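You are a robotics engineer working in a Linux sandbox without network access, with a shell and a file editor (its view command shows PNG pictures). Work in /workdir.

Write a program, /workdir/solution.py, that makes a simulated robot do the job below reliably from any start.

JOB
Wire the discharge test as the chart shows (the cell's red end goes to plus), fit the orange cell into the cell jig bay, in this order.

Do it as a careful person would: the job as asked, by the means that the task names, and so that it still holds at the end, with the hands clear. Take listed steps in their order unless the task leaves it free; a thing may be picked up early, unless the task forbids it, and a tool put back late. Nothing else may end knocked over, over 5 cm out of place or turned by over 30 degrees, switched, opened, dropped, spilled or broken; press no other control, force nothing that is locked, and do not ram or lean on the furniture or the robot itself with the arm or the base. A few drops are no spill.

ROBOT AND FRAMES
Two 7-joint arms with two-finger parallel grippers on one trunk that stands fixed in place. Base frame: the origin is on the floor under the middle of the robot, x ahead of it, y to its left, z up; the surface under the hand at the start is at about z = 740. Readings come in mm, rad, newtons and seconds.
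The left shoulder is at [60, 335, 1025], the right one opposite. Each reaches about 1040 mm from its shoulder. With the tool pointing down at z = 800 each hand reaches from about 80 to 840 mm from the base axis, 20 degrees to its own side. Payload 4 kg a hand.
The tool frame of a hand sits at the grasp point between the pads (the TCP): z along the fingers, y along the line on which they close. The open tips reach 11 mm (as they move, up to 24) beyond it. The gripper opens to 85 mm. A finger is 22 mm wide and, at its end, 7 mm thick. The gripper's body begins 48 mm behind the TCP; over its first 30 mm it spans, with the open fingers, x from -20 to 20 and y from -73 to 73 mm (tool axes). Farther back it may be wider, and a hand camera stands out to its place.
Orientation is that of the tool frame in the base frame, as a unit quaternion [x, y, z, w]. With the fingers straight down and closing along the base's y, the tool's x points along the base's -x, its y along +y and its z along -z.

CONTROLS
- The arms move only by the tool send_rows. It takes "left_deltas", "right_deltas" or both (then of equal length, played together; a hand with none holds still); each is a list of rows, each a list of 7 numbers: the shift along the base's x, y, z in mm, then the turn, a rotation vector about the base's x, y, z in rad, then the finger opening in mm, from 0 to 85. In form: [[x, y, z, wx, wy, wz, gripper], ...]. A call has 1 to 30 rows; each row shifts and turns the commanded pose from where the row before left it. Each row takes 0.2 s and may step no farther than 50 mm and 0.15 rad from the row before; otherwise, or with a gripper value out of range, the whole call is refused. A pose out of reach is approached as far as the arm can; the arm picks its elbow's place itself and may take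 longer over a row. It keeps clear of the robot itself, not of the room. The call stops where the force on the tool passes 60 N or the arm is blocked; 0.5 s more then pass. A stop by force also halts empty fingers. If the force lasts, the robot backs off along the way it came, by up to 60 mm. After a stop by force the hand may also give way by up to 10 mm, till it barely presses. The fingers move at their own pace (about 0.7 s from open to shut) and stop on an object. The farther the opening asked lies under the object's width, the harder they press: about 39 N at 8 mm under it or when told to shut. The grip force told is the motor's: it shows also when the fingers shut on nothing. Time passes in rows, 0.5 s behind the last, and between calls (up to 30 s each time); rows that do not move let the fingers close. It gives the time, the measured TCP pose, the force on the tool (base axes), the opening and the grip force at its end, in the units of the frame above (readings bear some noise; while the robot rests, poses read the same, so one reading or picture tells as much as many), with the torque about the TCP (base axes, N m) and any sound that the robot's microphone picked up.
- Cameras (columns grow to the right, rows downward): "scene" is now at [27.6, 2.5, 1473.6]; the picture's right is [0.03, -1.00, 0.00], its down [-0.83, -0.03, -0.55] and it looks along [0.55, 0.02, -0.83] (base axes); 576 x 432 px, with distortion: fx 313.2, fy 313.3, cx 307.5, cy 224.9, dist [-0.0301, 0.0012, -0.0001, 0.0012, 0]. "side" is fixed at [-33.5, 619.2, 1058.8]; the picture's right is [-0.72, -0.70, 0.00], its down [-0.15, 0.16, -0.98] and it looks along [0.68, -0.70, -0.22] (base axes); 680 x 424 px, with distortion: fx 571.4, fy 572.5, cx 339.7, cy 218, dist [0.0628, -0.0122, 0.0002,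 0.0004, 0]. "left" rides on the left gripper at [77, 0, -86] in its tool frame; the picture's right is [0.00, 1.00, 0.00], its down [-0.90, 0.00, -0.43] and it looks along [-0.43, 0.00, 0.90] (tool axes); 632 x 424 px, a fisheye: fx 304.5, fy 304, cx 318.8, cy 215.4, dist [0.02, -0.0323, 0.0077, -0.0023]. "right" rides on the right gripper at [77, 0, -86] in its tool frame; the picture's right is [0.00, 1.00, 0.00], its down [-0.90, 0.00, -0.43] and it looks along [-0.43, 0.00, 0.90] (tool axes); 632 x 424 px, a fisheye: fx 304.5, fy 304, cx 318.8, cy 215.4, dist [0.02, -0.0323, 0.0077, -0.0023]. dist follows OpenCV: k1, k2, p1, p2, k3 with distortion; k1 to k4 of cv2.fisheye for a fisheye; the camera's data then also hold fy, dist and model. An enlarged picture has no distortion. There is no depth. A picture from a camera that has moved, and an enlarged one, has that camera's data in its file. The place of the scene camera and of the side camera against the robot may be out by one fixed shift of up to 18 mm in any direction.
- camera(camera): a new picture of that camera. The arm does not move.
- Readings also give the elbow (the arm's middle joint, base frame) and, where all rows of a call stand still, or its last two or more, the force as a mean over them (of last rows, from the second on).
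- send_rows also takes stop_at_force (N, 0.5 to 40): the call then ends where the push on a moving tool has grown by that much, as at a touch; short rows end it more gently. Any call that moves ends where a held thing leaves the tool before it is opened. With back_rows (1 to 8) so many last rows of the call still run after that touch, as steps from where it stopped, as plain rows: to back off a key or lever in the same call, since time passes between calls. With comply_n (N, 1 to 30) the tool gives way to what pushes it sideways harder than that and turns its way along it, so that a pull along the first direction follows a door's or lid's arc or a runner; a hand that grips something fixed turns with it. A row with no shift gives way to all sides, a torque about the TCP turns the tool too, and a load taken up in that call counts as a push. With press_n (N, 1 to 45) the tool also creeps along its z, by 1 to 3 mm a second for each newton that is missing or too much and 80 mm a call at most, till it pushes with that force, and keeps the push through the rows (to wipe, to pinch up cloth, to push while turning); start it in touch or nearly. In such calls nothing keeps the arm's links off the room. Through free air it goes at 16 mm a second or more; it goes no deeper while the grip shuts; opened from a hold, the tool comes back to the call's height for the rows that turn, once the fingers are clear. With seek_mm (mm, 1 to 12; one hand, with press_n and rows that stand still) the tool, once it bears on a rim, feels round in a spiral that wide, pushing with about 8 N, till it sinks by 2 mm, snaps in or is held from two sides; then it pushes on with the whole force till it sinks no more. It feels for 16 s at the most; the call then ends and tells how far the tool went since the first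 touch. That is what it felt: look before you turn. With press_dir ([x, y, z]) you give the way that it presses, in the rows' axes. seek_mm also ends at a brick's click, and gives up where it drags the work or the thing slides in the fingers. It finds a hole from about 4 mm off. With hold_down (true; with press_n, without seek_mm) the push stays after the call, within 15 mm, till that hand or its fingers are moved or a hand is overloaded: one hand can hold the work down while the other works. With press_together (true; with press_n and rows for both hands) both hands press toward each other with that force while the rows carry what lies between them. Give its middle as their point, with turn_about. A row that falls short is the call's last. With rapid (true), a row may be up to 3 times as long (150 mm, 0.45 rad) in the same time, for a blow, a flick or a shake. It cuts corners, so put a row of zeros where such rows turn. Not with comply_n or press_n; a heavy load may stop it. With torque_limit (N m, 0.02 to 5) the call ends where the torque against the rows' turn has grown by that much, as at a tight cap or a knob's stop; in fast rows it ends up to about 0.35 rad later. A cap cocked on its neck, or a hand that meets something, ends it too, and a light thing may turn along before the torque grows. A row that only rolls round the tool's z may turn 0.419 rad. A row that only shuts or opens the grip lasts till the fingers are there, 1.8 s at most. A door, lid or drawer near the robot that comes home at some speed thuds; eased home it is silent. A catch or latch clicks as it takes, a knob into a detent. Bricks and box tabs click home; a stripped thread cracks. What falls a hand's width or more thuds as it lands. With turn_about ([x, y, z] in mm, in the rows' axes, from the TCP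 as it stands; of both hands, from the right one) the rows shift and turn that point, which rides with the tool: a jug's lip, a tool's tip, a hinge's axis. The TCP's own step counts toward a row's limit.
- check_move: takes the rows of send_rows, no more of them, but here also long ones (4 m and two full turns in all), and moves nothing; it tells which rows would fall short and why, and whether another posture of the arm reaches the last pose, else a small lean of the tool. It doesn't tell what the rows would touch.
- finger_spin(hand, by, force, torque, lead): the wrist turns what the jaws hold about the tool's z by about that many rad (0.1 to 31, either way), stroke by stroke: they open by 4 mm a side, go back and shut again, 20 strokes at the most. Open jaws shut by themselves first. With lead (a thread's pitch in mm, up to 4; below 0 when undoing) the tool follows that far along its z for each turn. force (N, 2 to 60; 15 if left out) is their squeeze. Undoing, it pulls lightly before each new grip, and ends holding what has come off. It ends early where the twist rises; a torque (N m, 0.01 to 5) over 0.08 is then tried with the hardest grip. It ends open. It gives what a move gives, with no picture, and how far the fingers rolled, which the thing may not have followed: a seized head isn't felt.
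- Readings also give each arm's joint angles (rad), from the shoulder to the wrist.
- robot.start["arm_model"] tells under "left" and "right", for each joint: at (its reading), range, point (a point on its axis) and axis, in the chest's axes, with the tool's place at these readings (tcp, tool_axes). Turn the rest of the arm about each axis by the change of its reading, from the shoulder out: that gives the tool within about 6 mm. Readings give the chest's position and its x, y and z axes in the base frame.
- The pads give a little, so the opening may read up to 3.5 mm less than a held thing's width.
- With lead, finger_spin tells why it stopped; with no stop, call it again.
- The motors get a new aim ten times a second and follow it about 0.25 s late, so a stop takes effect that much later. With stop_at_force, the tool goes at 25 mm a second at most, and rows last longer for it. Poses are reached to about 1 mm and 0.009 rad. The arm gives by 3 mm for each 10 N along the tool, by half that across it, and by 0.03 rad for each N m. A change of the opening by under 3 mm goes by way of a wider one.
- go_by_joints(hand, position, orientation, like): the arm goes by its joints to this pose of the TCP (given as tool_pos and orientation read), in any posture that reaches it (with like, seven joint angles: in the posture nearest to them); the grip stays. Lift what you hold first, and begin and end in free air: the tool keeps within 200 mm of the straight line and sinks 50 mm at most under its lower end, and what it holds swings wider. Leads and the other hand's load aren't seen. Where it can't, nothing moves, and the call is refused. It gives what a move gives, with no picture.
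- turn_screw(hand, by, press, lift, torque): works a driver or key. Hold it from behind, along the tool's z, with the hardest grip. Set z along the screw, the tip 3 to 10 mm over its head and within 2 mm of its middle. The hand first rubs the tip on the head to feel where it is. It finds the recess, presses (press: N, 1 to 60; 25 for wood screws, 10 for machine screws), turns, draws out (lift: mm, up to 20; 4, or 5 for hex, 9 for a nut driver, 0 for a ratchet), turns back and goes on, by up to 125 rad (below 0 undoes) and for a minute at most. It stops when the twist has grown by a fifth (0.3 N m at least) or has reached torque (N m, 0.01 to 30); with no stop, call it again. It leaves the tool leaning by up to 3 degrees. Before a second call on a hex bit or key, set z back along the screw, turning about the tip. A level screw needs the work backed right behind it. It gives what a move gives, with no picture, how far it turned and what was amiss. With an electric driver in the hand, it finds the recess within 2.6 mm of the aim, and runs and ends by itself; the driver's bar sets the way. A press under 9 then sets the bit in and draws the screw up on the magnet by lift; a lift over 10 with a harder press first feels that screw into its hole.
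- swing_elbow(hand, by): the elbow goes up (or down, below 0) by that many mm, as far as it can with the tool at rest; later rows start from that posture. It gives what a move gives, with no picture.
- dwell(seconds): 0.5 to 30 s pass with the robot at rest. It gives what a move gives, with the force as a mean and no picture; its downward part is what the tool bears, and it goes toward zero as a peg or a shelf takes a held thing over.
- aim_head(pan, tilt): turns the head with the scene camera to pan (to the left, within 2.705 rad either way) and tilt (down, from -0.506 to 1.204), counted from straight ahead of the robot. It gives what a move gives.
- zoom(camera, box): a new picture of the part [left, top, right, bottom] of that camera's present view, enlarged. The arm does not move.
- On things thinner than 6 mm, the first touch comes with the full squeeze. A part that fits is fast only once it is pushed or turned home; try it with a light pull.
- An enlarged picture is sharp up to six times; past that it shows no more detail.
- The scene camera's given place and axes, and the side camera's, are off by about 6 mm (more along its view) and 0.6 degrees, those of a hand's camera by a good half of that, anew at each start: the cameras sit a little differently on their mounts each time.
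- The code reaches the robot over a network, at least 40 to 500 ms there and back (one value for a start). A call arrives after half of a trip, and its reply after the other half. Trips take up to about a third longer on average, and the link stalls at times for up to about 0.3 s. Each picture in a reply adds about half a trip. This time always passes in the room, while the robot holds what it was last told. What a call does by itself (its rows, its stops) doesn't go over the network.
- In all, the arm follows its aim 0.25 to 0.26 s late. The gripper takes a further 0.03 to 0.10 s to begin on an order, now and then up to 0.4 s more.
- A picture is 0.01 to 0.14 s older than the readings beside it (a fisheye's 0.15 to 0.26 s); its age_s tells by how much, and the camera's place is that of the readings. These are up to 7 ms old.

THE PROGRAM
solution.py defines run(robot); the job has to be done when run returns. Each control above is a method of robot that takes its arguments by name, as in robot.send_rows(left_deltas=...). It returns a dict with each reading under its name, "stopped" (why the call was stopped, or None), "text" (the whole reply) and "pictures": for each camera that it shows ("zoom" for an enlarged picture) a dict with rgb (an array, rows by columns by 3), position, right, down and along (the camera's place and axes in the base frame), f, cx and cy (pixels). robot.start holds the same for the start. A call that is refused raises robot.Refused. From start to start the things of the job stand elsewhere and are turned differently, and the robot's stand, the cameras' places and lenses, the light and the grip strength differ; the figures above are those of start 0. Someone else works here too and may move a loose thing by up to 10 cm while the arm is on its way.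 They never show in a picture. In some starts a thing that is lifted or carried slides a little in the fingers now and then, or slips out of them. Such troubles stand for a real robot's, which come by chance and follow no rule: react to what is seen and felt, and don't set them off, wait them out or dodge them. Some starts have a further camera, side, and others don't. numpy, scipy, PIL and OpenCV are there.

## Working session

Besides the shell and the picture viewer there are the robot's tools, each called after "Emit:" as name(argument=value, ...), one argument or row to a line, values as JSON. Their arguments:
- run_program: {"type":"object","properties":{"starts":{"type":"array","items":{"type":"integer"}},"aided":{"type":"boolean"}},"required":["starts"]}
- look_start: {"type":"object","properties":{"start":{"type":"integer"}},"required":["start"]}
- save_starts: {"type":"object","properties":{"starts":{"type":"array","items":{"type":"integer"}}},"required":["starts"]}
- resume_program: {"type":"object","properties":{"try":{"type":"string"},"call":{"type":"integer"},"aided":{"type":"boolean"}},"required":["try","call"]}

Start 0 reads:
clock: 0.0
left_tool_pos: [413.8, 200.5, 1075.8]
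left_orientation: [0.0, 1.0, 0.0, 0.0]
left_ft_force: [-0.9, 0.4, -0.4]
left_wrist_torque: [0.0, -0.01, -0.03]
left_grip_width: 85.4
left_finger_force: 0.1
left_joint angles: [0.049, 0.18, -0.361, 1.576, 0.065, 1.398, 2.724]
left_elbow: [132.2, 332.7, 1441.3]
right_tool_pos: [504.7, -201.4, 1055.5]
right_orientation: [0.0, 1.0, 0.0, 0.0]
right_ft_force: [0.1, -0.5, 0.6]
right_wrist_torque: [0.0, 0.0, 0.01]
right_grip_width: 85.3
right_finger_force: 0.0
right_joint angles: [-0.283, 0.532, -0.962, 1.342, 0.431, 1.482, 2.492]
right_elbow: [257.1, -393.9, 1392.7]
chest position: [0.0, 0.1, 1025.0]
chest axes: [[1.0, 0.0, 0.0], [0.0, 1.0, 0.0], [0.0, 0.0, 1.0]]
head pan, tilt: [0.03, 0.988]
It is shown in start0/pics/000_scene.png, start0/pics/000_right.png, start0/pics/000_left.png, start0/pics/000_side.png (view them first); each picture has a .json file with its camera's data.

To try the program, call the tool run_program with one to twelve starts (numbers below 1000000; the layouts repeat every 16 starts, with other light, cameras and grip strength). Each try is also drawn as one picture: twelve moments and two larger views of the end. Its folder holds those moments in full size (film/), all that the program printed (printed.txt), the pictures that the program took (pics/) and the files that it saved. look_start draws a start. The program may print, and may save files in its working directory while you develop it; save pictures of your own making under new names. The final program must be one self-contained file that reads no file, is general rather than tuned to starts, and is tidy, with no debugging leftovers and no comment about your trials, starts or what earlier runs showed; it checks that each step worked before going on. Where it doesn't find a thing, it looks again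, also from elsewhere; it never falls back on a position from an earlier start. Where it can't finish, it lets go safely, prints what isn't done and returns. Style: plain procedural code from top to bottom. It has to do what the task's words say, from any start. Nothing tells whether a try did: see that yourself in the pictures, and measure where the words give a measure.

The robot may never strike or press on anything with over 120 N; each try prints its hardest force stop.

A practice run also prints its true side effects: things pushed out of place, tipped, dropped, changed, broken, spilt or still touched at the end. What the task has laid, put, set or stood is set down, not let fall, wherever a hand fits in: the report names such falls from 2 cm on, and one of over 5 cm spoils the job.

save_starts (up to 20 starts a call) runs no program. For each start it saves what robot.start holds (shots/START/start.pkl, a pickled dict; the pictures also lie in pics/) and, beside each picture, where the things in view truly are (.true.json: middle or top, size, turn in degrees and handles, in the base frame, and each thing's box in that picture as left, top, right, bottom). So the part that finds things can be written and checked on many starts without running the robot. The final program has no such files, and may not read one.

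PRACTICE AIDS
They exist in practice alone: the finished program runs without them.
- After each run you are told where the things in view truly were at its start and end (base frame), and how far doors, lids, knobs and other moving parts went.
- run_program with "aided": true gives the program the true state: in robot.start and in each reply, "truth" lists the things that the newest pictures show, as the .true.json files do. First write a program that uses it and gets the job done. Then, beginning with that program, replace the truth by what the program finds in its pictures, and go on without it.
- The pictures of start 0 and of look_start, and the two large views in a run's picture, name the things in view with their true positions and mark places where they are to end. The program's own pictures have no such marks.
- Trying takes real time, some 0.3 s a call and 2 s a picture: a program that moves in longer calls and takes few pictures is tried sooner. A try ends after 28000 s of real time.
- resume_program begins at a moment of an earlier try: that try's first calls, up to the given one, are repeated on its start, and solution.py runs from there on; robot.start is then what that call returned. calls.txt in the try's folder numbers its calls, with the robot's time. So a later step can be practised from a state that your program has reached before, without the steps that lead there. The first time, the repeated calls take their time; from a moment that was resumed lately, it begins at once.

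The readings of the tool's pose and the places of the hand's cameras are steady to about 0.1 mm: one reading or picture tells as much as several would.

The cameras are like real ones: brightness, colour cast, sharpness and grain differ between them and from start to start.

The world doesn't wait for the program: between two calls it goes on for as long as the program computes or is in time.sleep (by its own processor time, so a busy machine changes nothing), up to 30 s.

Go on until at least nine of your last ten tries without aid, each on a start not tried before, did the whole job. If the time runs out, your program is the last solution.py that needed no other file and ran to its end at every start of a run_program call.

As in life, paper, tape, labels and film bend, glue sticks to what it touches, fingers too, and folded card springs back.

```bash
cd /workdir; ls -laR . | head -50; cat start0/pics/*.json; nproc; free -g
```

```text
.:
total 16
drwxr-xr-x  4 agent agent 4096 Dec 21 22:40 .
drwxr-xr-x 22 root  root  4096 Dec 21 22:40 ..
drwxr-xr-x  2 agent agent 4096 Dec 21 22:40 pics
drwxr-xr-x  3 agent agent 4096 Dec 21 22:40 start0

./pics:
total 8
drwxr-xr-x 2 agent agent 4096 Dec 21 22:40 .
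drwxr-xr-x 4 agent agent 4096 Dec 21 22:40 ..

./start0:
total 12
drwxr-xr-x 3 agent agent 4096 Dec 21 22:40 .
drwxr-xr-x 4 agent agent 4096 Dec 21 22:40 ..
drwxr-xr-x 2 agent agent 4096 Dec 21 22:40 pics

./start0/pics:
total 1484
drwxr-xr-x 2 agent agent   4096 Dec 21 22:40 .
drwxr-xr-x 3 agent agent   4096 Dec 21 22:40 ..
-rw-r--r-- 1 agent agent    266 Jan  1  1970 000_left.json
-rw-r--r-- 1 agent agent 362557 Jan  1  1970 000_left.png
-rw-r--r-- 1 agent agent    268 Jan  1  1970 000_right.json
-rw-r--r-- 1 agent agent 384895 Jan  1  1970 000_right.png
-rw-r--r-- 1 agent agent    270 Jan  1  1970 000_scene.json
-rw-r--r-- 1 agent agent 356202 Jan  1  1970 000_scene.png
-rw-r--r-- 1 agent agent    275 Jan  1  1970 000_side.json
-rw-r--r-- 1 agent agent 388360 Jan  1  1970 000_side.png
{"position": [336.2, 200.4, 1162.5], "right": [-0.0005, 1.0, -0.0], "down": [0.9027, 0.0005, 0.4304], "along": [0.4304, 0.0001, -0.9027], "f": 304.5, "cx": 318.8, "cy": 215.4, "fy": 304.0, "dist": [0.02, -0.0323, 0.0077, -0.0023], "model": "fisheye", "age_s": 0.257}{"position": [427.9, -201.3, 1141.3], "right": [0.0002, 1.0, 0.0003], "down": [0.9025, -0.0003, 0.4308], "along": [0.4308, 0.0001, -0.9025], "f": 304.5, "cx": 318.8, "cy": 215.4, "fy": 304.0, "dist": [0.02, -0.0323, 0.0077, -0.0023], "model": "fisheye", "age_s": 0.23}{"position": [27.6, 2.5, 1473.6], "right": [0.0299, -0.9996, 0.0], "down": [-0.834, -0.025, -0.5512], "along": [0.5509, 0.0165, -0.8344], "f": 313.2, "cx": 307.5, "cy": 224.9, "fy": 313.3, "dist": [-0.0301, 0.0012, -0.0001, 0.0012, 0], "model": "radial", "age_s": 0.023}{"position": [-33.5, 619.2, 1058.8], "right": [-0.7153, -0.6988, 0.0], "down": [-0.1531, 0.1567, -0.9757], "along": [0.6819, -0.6979, -0.2191], "f": 571.4, "cx": 339.7, "cy": 218.0, "fy": 572.5, "dist":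 [0.0628, -0.0122, 0.0002, 0.0004, 0], "model": "radial", "age_s": 0.077}2
               total        used        free      shared  buff/cache   available
Mem:               3           0           3           0           0           3
Swap:              0           0           0
```

View /workdir/start0/pics/000_scene.png

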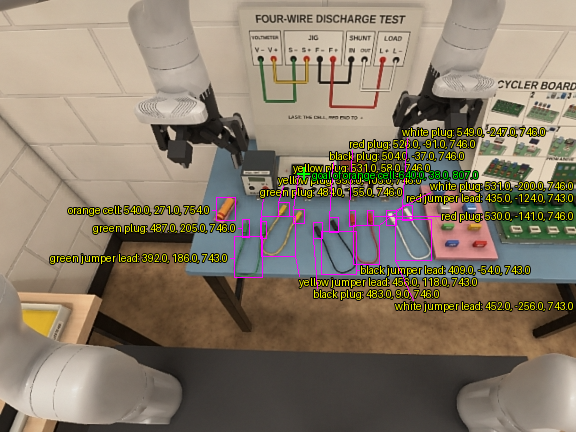

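View /workdir/start0/pics/000_right.png

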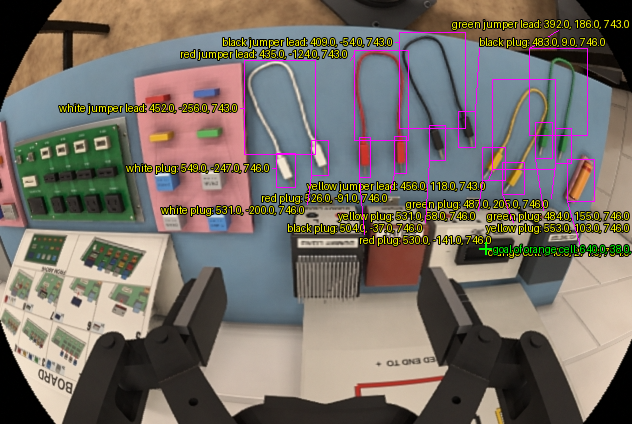

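View /workdir/start0/pics/000_left.png

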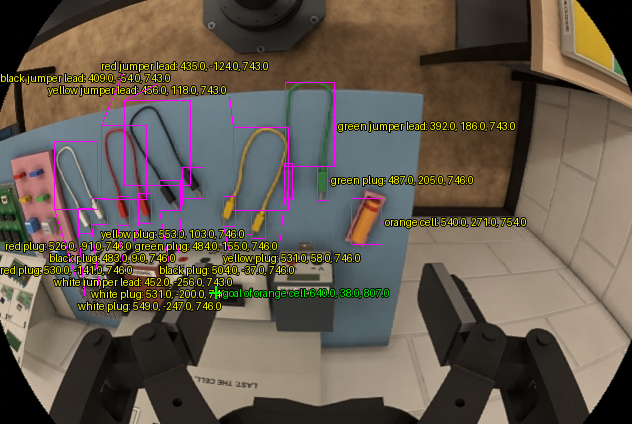

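View /workdir/start0/pics/000_side.png

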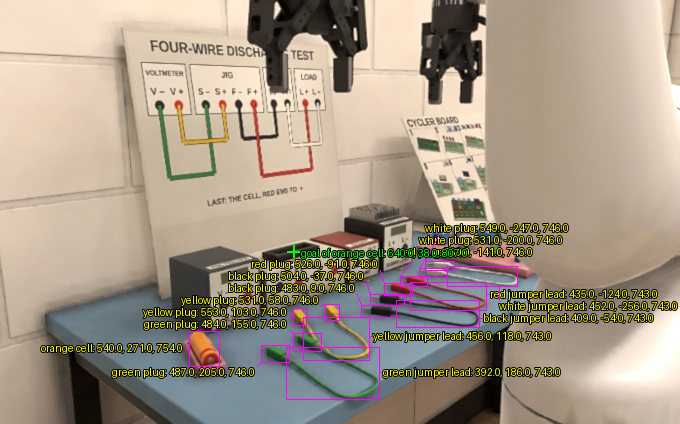

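Emit:
save_starts(
  starts=[0,1,2,3,4,5,6,7,8,9,10,11,12,13,14,15],
)

```text
shots/0: start.pkl, pics/000_scene.true.json, pics/000_right.true.json, pics/000_left.true.json, pics/000_side.true.json
shots/1: start.pkl, pics/000_scene.true.json, pics/000_right.true.json, pics/000_left.true.json, pics/000_side.true.json
shots/2: start.pkl, pics/000_scene.true.json, pics/000_right.true.json, pics/000_left.true.json, pics/000_side.true.json
shots/3: start.pkl, pics/000_scene.true.json, pics/000_right.true.json, pics/000_left.true.json, pics/000_side.true.json
shots/4: start.pkl, pics/000_scene.true.json, pics/000_right.true.json, pics/000_left.true.json, pics/000_side.true.json
shots/5: start.pkl, pics/000_scene.true.json, pics/000_right.true.json, pics/000_left.true.json, pics/000_side.true.json
shots/6: start.pkl, pics/000_scene.true.json, pics/000_right.true.json, pics/000_left.true.json, pics/000_side.true.json
shots/7: start.pkl, pics/000_scene.true.json, pics/000_right.true.json, pics/000_left.true.json, pics/000_side.true.json
shots/8: start.pkl, pics/000_scene.true.json, pics/000_right.true.json, pics/000_left.true.json, pics/000_side.true.json
shots/9: start.pkl, pics/000_scene.true.json, pics/000_right.true.json, pics/000_left.true.json, pics/000_side.true.json
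shots/10: start.pkl, pics/000_scene.true.json, pics/000_right.true.json, pics/000_left.true.json, pics/000_side.true.json
shots/11: start.pkl, pics/000_scene.true.json, pics/000_right.true.json, pics/000_left.true.json, pics/000_side.true.json
shots/12: start.pkl, pics/000_scene.true.json, pics/000_right.true.json, pics/000_left.true.json, pics/000_side.true.json
shots/13: start.pkl, pics/000_scene.true.json, pics/000_right.true.json, pics/000_left.true.json, pics/000_side.true.json
shots/14: start.pkl, pics/000_scene.true.json, pics/000_right.true.json, pics/000_left.true.json, pics/000_side.true.json
shots/15: start.pkl, pics/000_scene.true.json, pics/000_right.true.json, pics/000_left.true.json, pics/000_side.true.json
```

```bash
cd /workdir; ls -R shots/0 shots/1; python3 -c "
import pickle,json
s=pickle.load(open('shots/0/start.pkl','rb'))
for k,v in s.items():
    if k=='pictures':
        for c,p in v.items(): print(c,{a:(b if a!='rgb' else b.shape) for a,b in p.items()})
    else: print(k,v)
"; cat shots/0/pics/000_scene.true.json; python3 -c "import cv2,scipy,sys,numpy;print(cv2.__version__,scipy.__version__,sys.version,numpy.__version__)"; pip list 2>/dev/null
```

```text
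shots/0:
pics
start.pkl

shots/0/pics:
000_left.json
000_left.png
000_left.true.json
000_right.json
000_right.png
000_right.true.json
000_scene.json
000_scene.png
000_scene.true.json
000_side.json
000_side.png
000_side.true.json

shots/1:
pics
start.pkl

shots/1/pics:
000_left.json
000_left.png
000_left.true.json
000_right.json
000_right.png
000_right.true.json
000_scene.json
000_scene.png
000_scene.true.json
000_side.json
000_side.png
000_side.true.json
stopped None
text clock: 0.0
left_tool_pos: [413.8, 200.5, 1075.8]
left_orientation: [0.0, 1.0, 0.0, 0.0]
left_ft_force: [-0.9, 0.4, -0.4]
left_wrist_torque: [0.0, -0.01, -0.03]
left_grip_width: 85.4
left_finger_force: 0.1
left_joint angles: [0.049, 0.18, -0.361, 1.576, 0.065, 1.398, 2.724]
left_elbow: [132.2, 332.7, 1441.3]
right_tool_pos: [504.7, -201.4, 1055.5]
right_orientation: [0.0, 1.0, 0.0, 0.0]
right_ft_force: [0.1, -0.5, 0.6]
right_wrist_torque: [0.0, 0.0, 0.01]
right_grip_width: 85.3
right_finger_force: 0.0
right_joint angles: [-0.283, 0.532, -0.962, 1.342, 0.431, 1.482, 2.492]
right_elbow: [257.1, -393.9, 1392.7]
chest position: [0.0, 0.1, 1025.0]
chest axes: [[1.0, 0.0, 0.0], [0.0, 1.0, 0.0], [0.0, 0.0, 1.0]]
head pan, tilt: [0.03, 0.988]
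clock 0.0
left_tool_pos [413.8, 200.5, 1075.8]
left_orientation [0.0, 1.0, 0.0, 0.0]
left_ft_force [-0.9, 0.4, -0.4]
left_wrist_torque [0.0, -0.01, -0.03]
left_grip_width 85.4
left_finger_force 0.1
left_joint angles [0.049, 0.18, -0.361, 1.576, 0.065, 1.398, 2.724]
left_elbow [132.2, 332.7, 1441.3]
right_tool_pos [504.7, -201.4, 1055.5]
right_orientation [0.0, 1.0, 0.0, 0.0]
right_ft_force [0.1, -0.5, 0.6]
right_wrist_torque [0.0, 0.0, 0.01]
right_grip_width 85.3
right_finger_force 0.0
right_joint angles [-0.283, 0.532, -0.962, 1.342, 0.431, 1.482, 2.492]
right_elbow [257.1, -393.9, 1392.7]
chest position [0.0, 0.1, 1025.0]
chest axes [[1.0, 0.0, 0.0], [0.0, 1.0, 0.0], [0.0, 0.0, 1.0]]
head pan, tilt [0.03, 0.988]
scene {'position': array([  27.6,    2.5, 1473.6]), 'right': array([ 0.0299, -0.9996,  0.    ]), 'down': array([-0.834 , -0.025 , -0.5512]), 'along': array([ 0.5509,  0.0165, -0.8344]), 'f': 313.2, 'cx': 307.5, 'cy': 224.9, 'fy': 313.3, 'dist': array([-0.0301,  0.0012, -0.0001,  0.0012,  0.    ]), 'model': 'radial', 'age_s': 0.023, 'rgb': (432, 576, 3)}
right {'position': array([ 427.9, -201.3, 1141.3]), 'right': array([2.e-04, 1.e+00, 3.e-04]), 'down': array([ 9.025e-01, -3.000e-04,  4.308e-01]), 'along': array([ 4.308e-01,  1.000e-04, -9.025e-01]), 'f': 304.5, 'cx': 318.8, 'cy': 215.4, 'fy': 304.0, 'dist': array([ 0.02  , -0.0323,  0.0077, -0.0023]), 'model': 'fisheye', 'age_s': 0.23, 'rgb': (424, 632, 3)}
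left {'position': array([ 336.2,  200.4, 1162.5]), 'right': array([-5.e-04,  1.e+00, -0.e+00]), 'down': array([9.027e-01, 5.000e-04, 4.304e-01]), 'along': array([ 4.304e-01,  1.000e-04, -9.027e-01]), 'f': 304.5, 'cx': 318.8, 'cy': 215.4, 'fy': 304.0, 'dist': array([ 0.02  , -0.0323,  0.0077, -0.0023]), 'model': 'fisheye', 'age_s': 0.257, 'rgb': (424, 632, 3)}
side {'position': array([ -33.5,  619.2, 1058.8]), 'right': array([-0.7153, -0.6988,  0.    ]), 'down': array([-0.1531,  0.1567, -0.9757]), 'along': array([ 0.6819, -0.6979, -0.2191]), 'f': 571.4, 'cx': 339.7, 'cy': 218.0, 'fy': 572.5, 'dist': array([ 0.0628, -0.0122,  0.0002,  0.0004,  0.    ]), 'model': 'radial', 'age_s': 0.077, 'rgb': (424, 680, 3)}
arm_model {'left': {'at': [0.04957, 0.18029, -0.36216, 1.57586, 0.06458, 1.39731, 2.72394], 'range': [[-3.05433, 3.05433], [-2.19911, 2.19911], [-3.05433, 3.05433], [0.03491, 2.53073], [-3.05433, 3.05433], [-2.04204, 2.04204], [-3.05433, 3.05433]], 'point': [[60.0, 330.0, -128.4], [60.3, 335.4, 0.0], [98.3, 339.9, 207.0], [133.4, 332.2, 414.3], [318.6, 243.1, 378.8], [413.9, 200.6, 360.5], [413.8, 200.4, 193.0]], 'axis': [[0.0, 0.0, -1.0], [0.0496, 0.9988, 0.0], [0.1791, -0.0089, 0.9838], [0.3945, 0.9167, -0.0635], [0.9004, -0.3994, -0.1726], [0.4055, 0.9141, 0.0], [0.0, 0.0, -1.0]], 'slides': [False, False, False, False, False, False, False], 'tcp': [413.8, 200.4, 51.0], 'tool_axes': [[-1.0, -0.0001, 0.0], [-0.0001, 1.0, 0.0], [0.0, 0.0, -1.0]]}, 'right': {'at': [-0.28205, 0.53215, -0.96168, 1.34251, 0.43092, 1.48213, 2.49285], 'range': [[-3.05433, 3.05433], [-2.19911, 2.19911], [-3.05433, 3.05433], [0.03491, 2.53073], [-3.05433, 3.05433], [-2.04204, 2.04204], [-3.05433, 3.05433]], 'point': [[60.0, -330.0, -128.4], [58.5, -335.2, 0.0], [159.3, -371.0, 181.3], [258.5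, -396.0, 365.2], [420.7, -265.8, 349.5], [504.6, -201.9, 340.2], [504.6, -201.7, 172.8]], 'axis': [[0.0, 0.0, 1.0], [0.2783, 0.9605, 0.0], [-0.4874, 0.1412, -0.8617], [-0.5196, 0.7462, 0.4162], [-0.7939, -0.6017, 0.0879], [-0.6041, 0.7969, 0.0], [-0.0005, -0.0005, 1.0]], 'slides': [False, False, False, False, False, False, False], 'tcp': [504.7, -201.6, 30.7], 'tool_axes': [[-1.0, 0.0002, -0.0005], [0.0002, 1.0, 0.0005], [0.0005, 0.0005, -1.0]]}}
{"time_s": 0.0, "things": [{"name": "green jumper lead", "centre": [392.0, 186.0, 743.0], "corners": [[346.0, 166.0, 742.0], [454.0, 157.0, 746.0], [457.0, 206.0, 746.0], [347.0, 212.0, 742.0]], "top_z": 746.0, "box": [234, 236, 262, 277]}, {"name": "green plug", "centre": [487.0, 205.0, 746.0], "size": [12.0, 12.0, 46.0], "yaw": -94.0, "tilt": 90, "foot_top_z": [740.0, 752.0], "box": [242, 219, 249, 237]}, {"name": "green plug", "centre": [484.0, 155.0, 746.0], "size": [12.0, 12.0, 46.0], "yaw": -93.0, "tilt": 90, "foot_top_z": [740.0, 752.0], "box": [260, 221, 266, 238]}, {"name": "yellow jumper lead", "centre": [456.0, 118.0, 743.0], "corners": [[405.0, 119.0, 742.0], [504.0, 71.0, 746.0], [526.0, 116.0, 746.0], [424.0, 155.0, 742.0]], "top_z": 746.0, "box": [261, 216, 295, 256]}, {"name": "yellow plug", "centre": [553.0, 103.0, 746.0], "size": [12.0, 12.0, 46.0], "yaw": -116.0, "tilt": 90, "foot_top_z": [740.0, 752.0], "box": [278, 202, 289, 216]}, {"name": "yellow plug", "centre": [531.0, 58.0, 746.0], "size": [12.0, 12.0, 46.0], "yaw": -116.0, "tilt": 90, "foot_top_z": [740.0, 752.0], "box": [293, 209, 304, 223]}, {"name": "black jumper lead", "centre": [409.0, -54.0, 743.0], "corners": [[357.0, -52.0, 742.0], [378.0, -93.0, 742.0], [477.0, -49.0, 746.0], [456.0, -4.0, 746.0]], "top_z": 746.0, "box": [321, 231, 356, 274]},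 {"name": "black plug", "centre": [483.0, 9.0, 746.0], "size": [12.0, 12.0, 46.0], "yaw": -65.0, "tilt": 90, "foot_top_z": [740.0, 752.0], "box": [313, 222, 322, 238]}, {"name": "black plug", "centre": [504.0, -37.0, 746.0], "size": [12.0, 12.0, 46.0], "yaw": -65.0, "tilt": 90, "foot_top_z": [740.0, 752.0], "box": [329, 217, 338, 232]}, {"name": "red jumper lead", "centre": [435.0, -124.0, 743.0], "corners": [[389.0, -107.0, 742.0], [390.0, -147.0, 742.0], [500.0, -144.0, 746.0], [496.0, -94.0, 746.0]], "top_z": 746.0, "box": [353, 225, 379, 264]}, {"name": "red plug", "centre": [526.0, -91.0, 746.0], "size": [12.0, 12.0, 46.0], "yaw": -85.0, "tilt": 90, "foot_top_z": [740.0, 752.0], "box": [349, 210, 355, 226]}, {"name": "red plug", "centre": [530.0, -141.0, 746.0], "size": [12.0, 12.0, 46.0], "yaw": -85.0, "tilt": 90, "foot_top_z": [740.0, 752.0], "box": [367, 210, 373, 225]}, {"name": "white jumper lead", "centre": [452.0, -256.0, 743.0], "corners": [[401.0, -250.0, 742.0], [419.0, -293.0, 742.0], [521.0, -257.0, 746.0], [503.0, -210.0, 746.0]], "top_z": 746.0, "box": [395, 219, 431, 260]}, {"name": "white plug", "centre": [531.0, -200.0, 746.0], "size": [12.0, 12.0, 46.0], "yaw": -69.0, "tilt": 90, "foot_top_z": [740.0, 752.0], "box": [386, 210, 396, 225]}, {"name": "white plug", "centre": [549.0, -247.0, 746.0], "size": [12.0, 12.0, 46.0], "yaw": -69.0, "tilt": 90, "foot_top_z": [740.0, 752.0], "box": [402, 205, 412, 220]}, {"name": "orange cell", "centre": [540.0, 271.0, 754.0], "size": [21.0, 21.0, 70.0], "yaw": -109.0, "tilt": 90, "foot_top_z": [742.0, 767.0], "box": [216, 197, 235, 220]}]}4.12.0 1.16.1 3.13.15 (main, Aug  5 2026, 12:25:43) [GCC 15.3.0] 2.3.5
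```

```bash
cd /workdir; mkdir -p v; cat > mont.py <<'E'
import sys,cv2,numpy as np
def mont(files,out,cols=2,scale=1.0,crop=None):
    ims=[]
    for f in files:
        im=cv2.imread(f) if isinstance(f,str) else f
        if crop: im=im[crop[1]:crop[3],crop[0]:crop[2]]
        ims.append(cv2.resize(im,None,fx=scale,fy=scale,interpolation=cv2.INTER_CUBIC if scale>1 else cv2.INTER_AREA))
    h=max(i.shape[0] for i in ims);w=max(i.shape[1] for i in ims)
    rows=(len(ims)+cols-1)//cols
    M=np.zeros((rows*h,cols*w,3),np.uint8)
    for k,i in enumerate(ims):
        M[k//cols*h:k//cols*h+i.shape[0],k%cols*w:k%cols*w+i.shape[1]]=i
    cv2.imwrite(out,M)
if __name__=='__main__':
    mont(sys.argv[4:],sys.argv[1],int(sys.argv[2]),float(sys.argv[3]))
E
python3 -c "
from mont import mont
mont([f'shots/{i}/pics/000_scene.png' for i in range(8)],'v/a.png',3,1.0)
mont([f'shots/{i}/pics/000_scene.png' for i in range(8,16)],'v/b.png',3,1.0)
mont([f'shots/0/pics/000_{c}.png' for c in ['scene','side','left','right']],'v/c.png',2,1.5)
"
```

```text
(no output)
```

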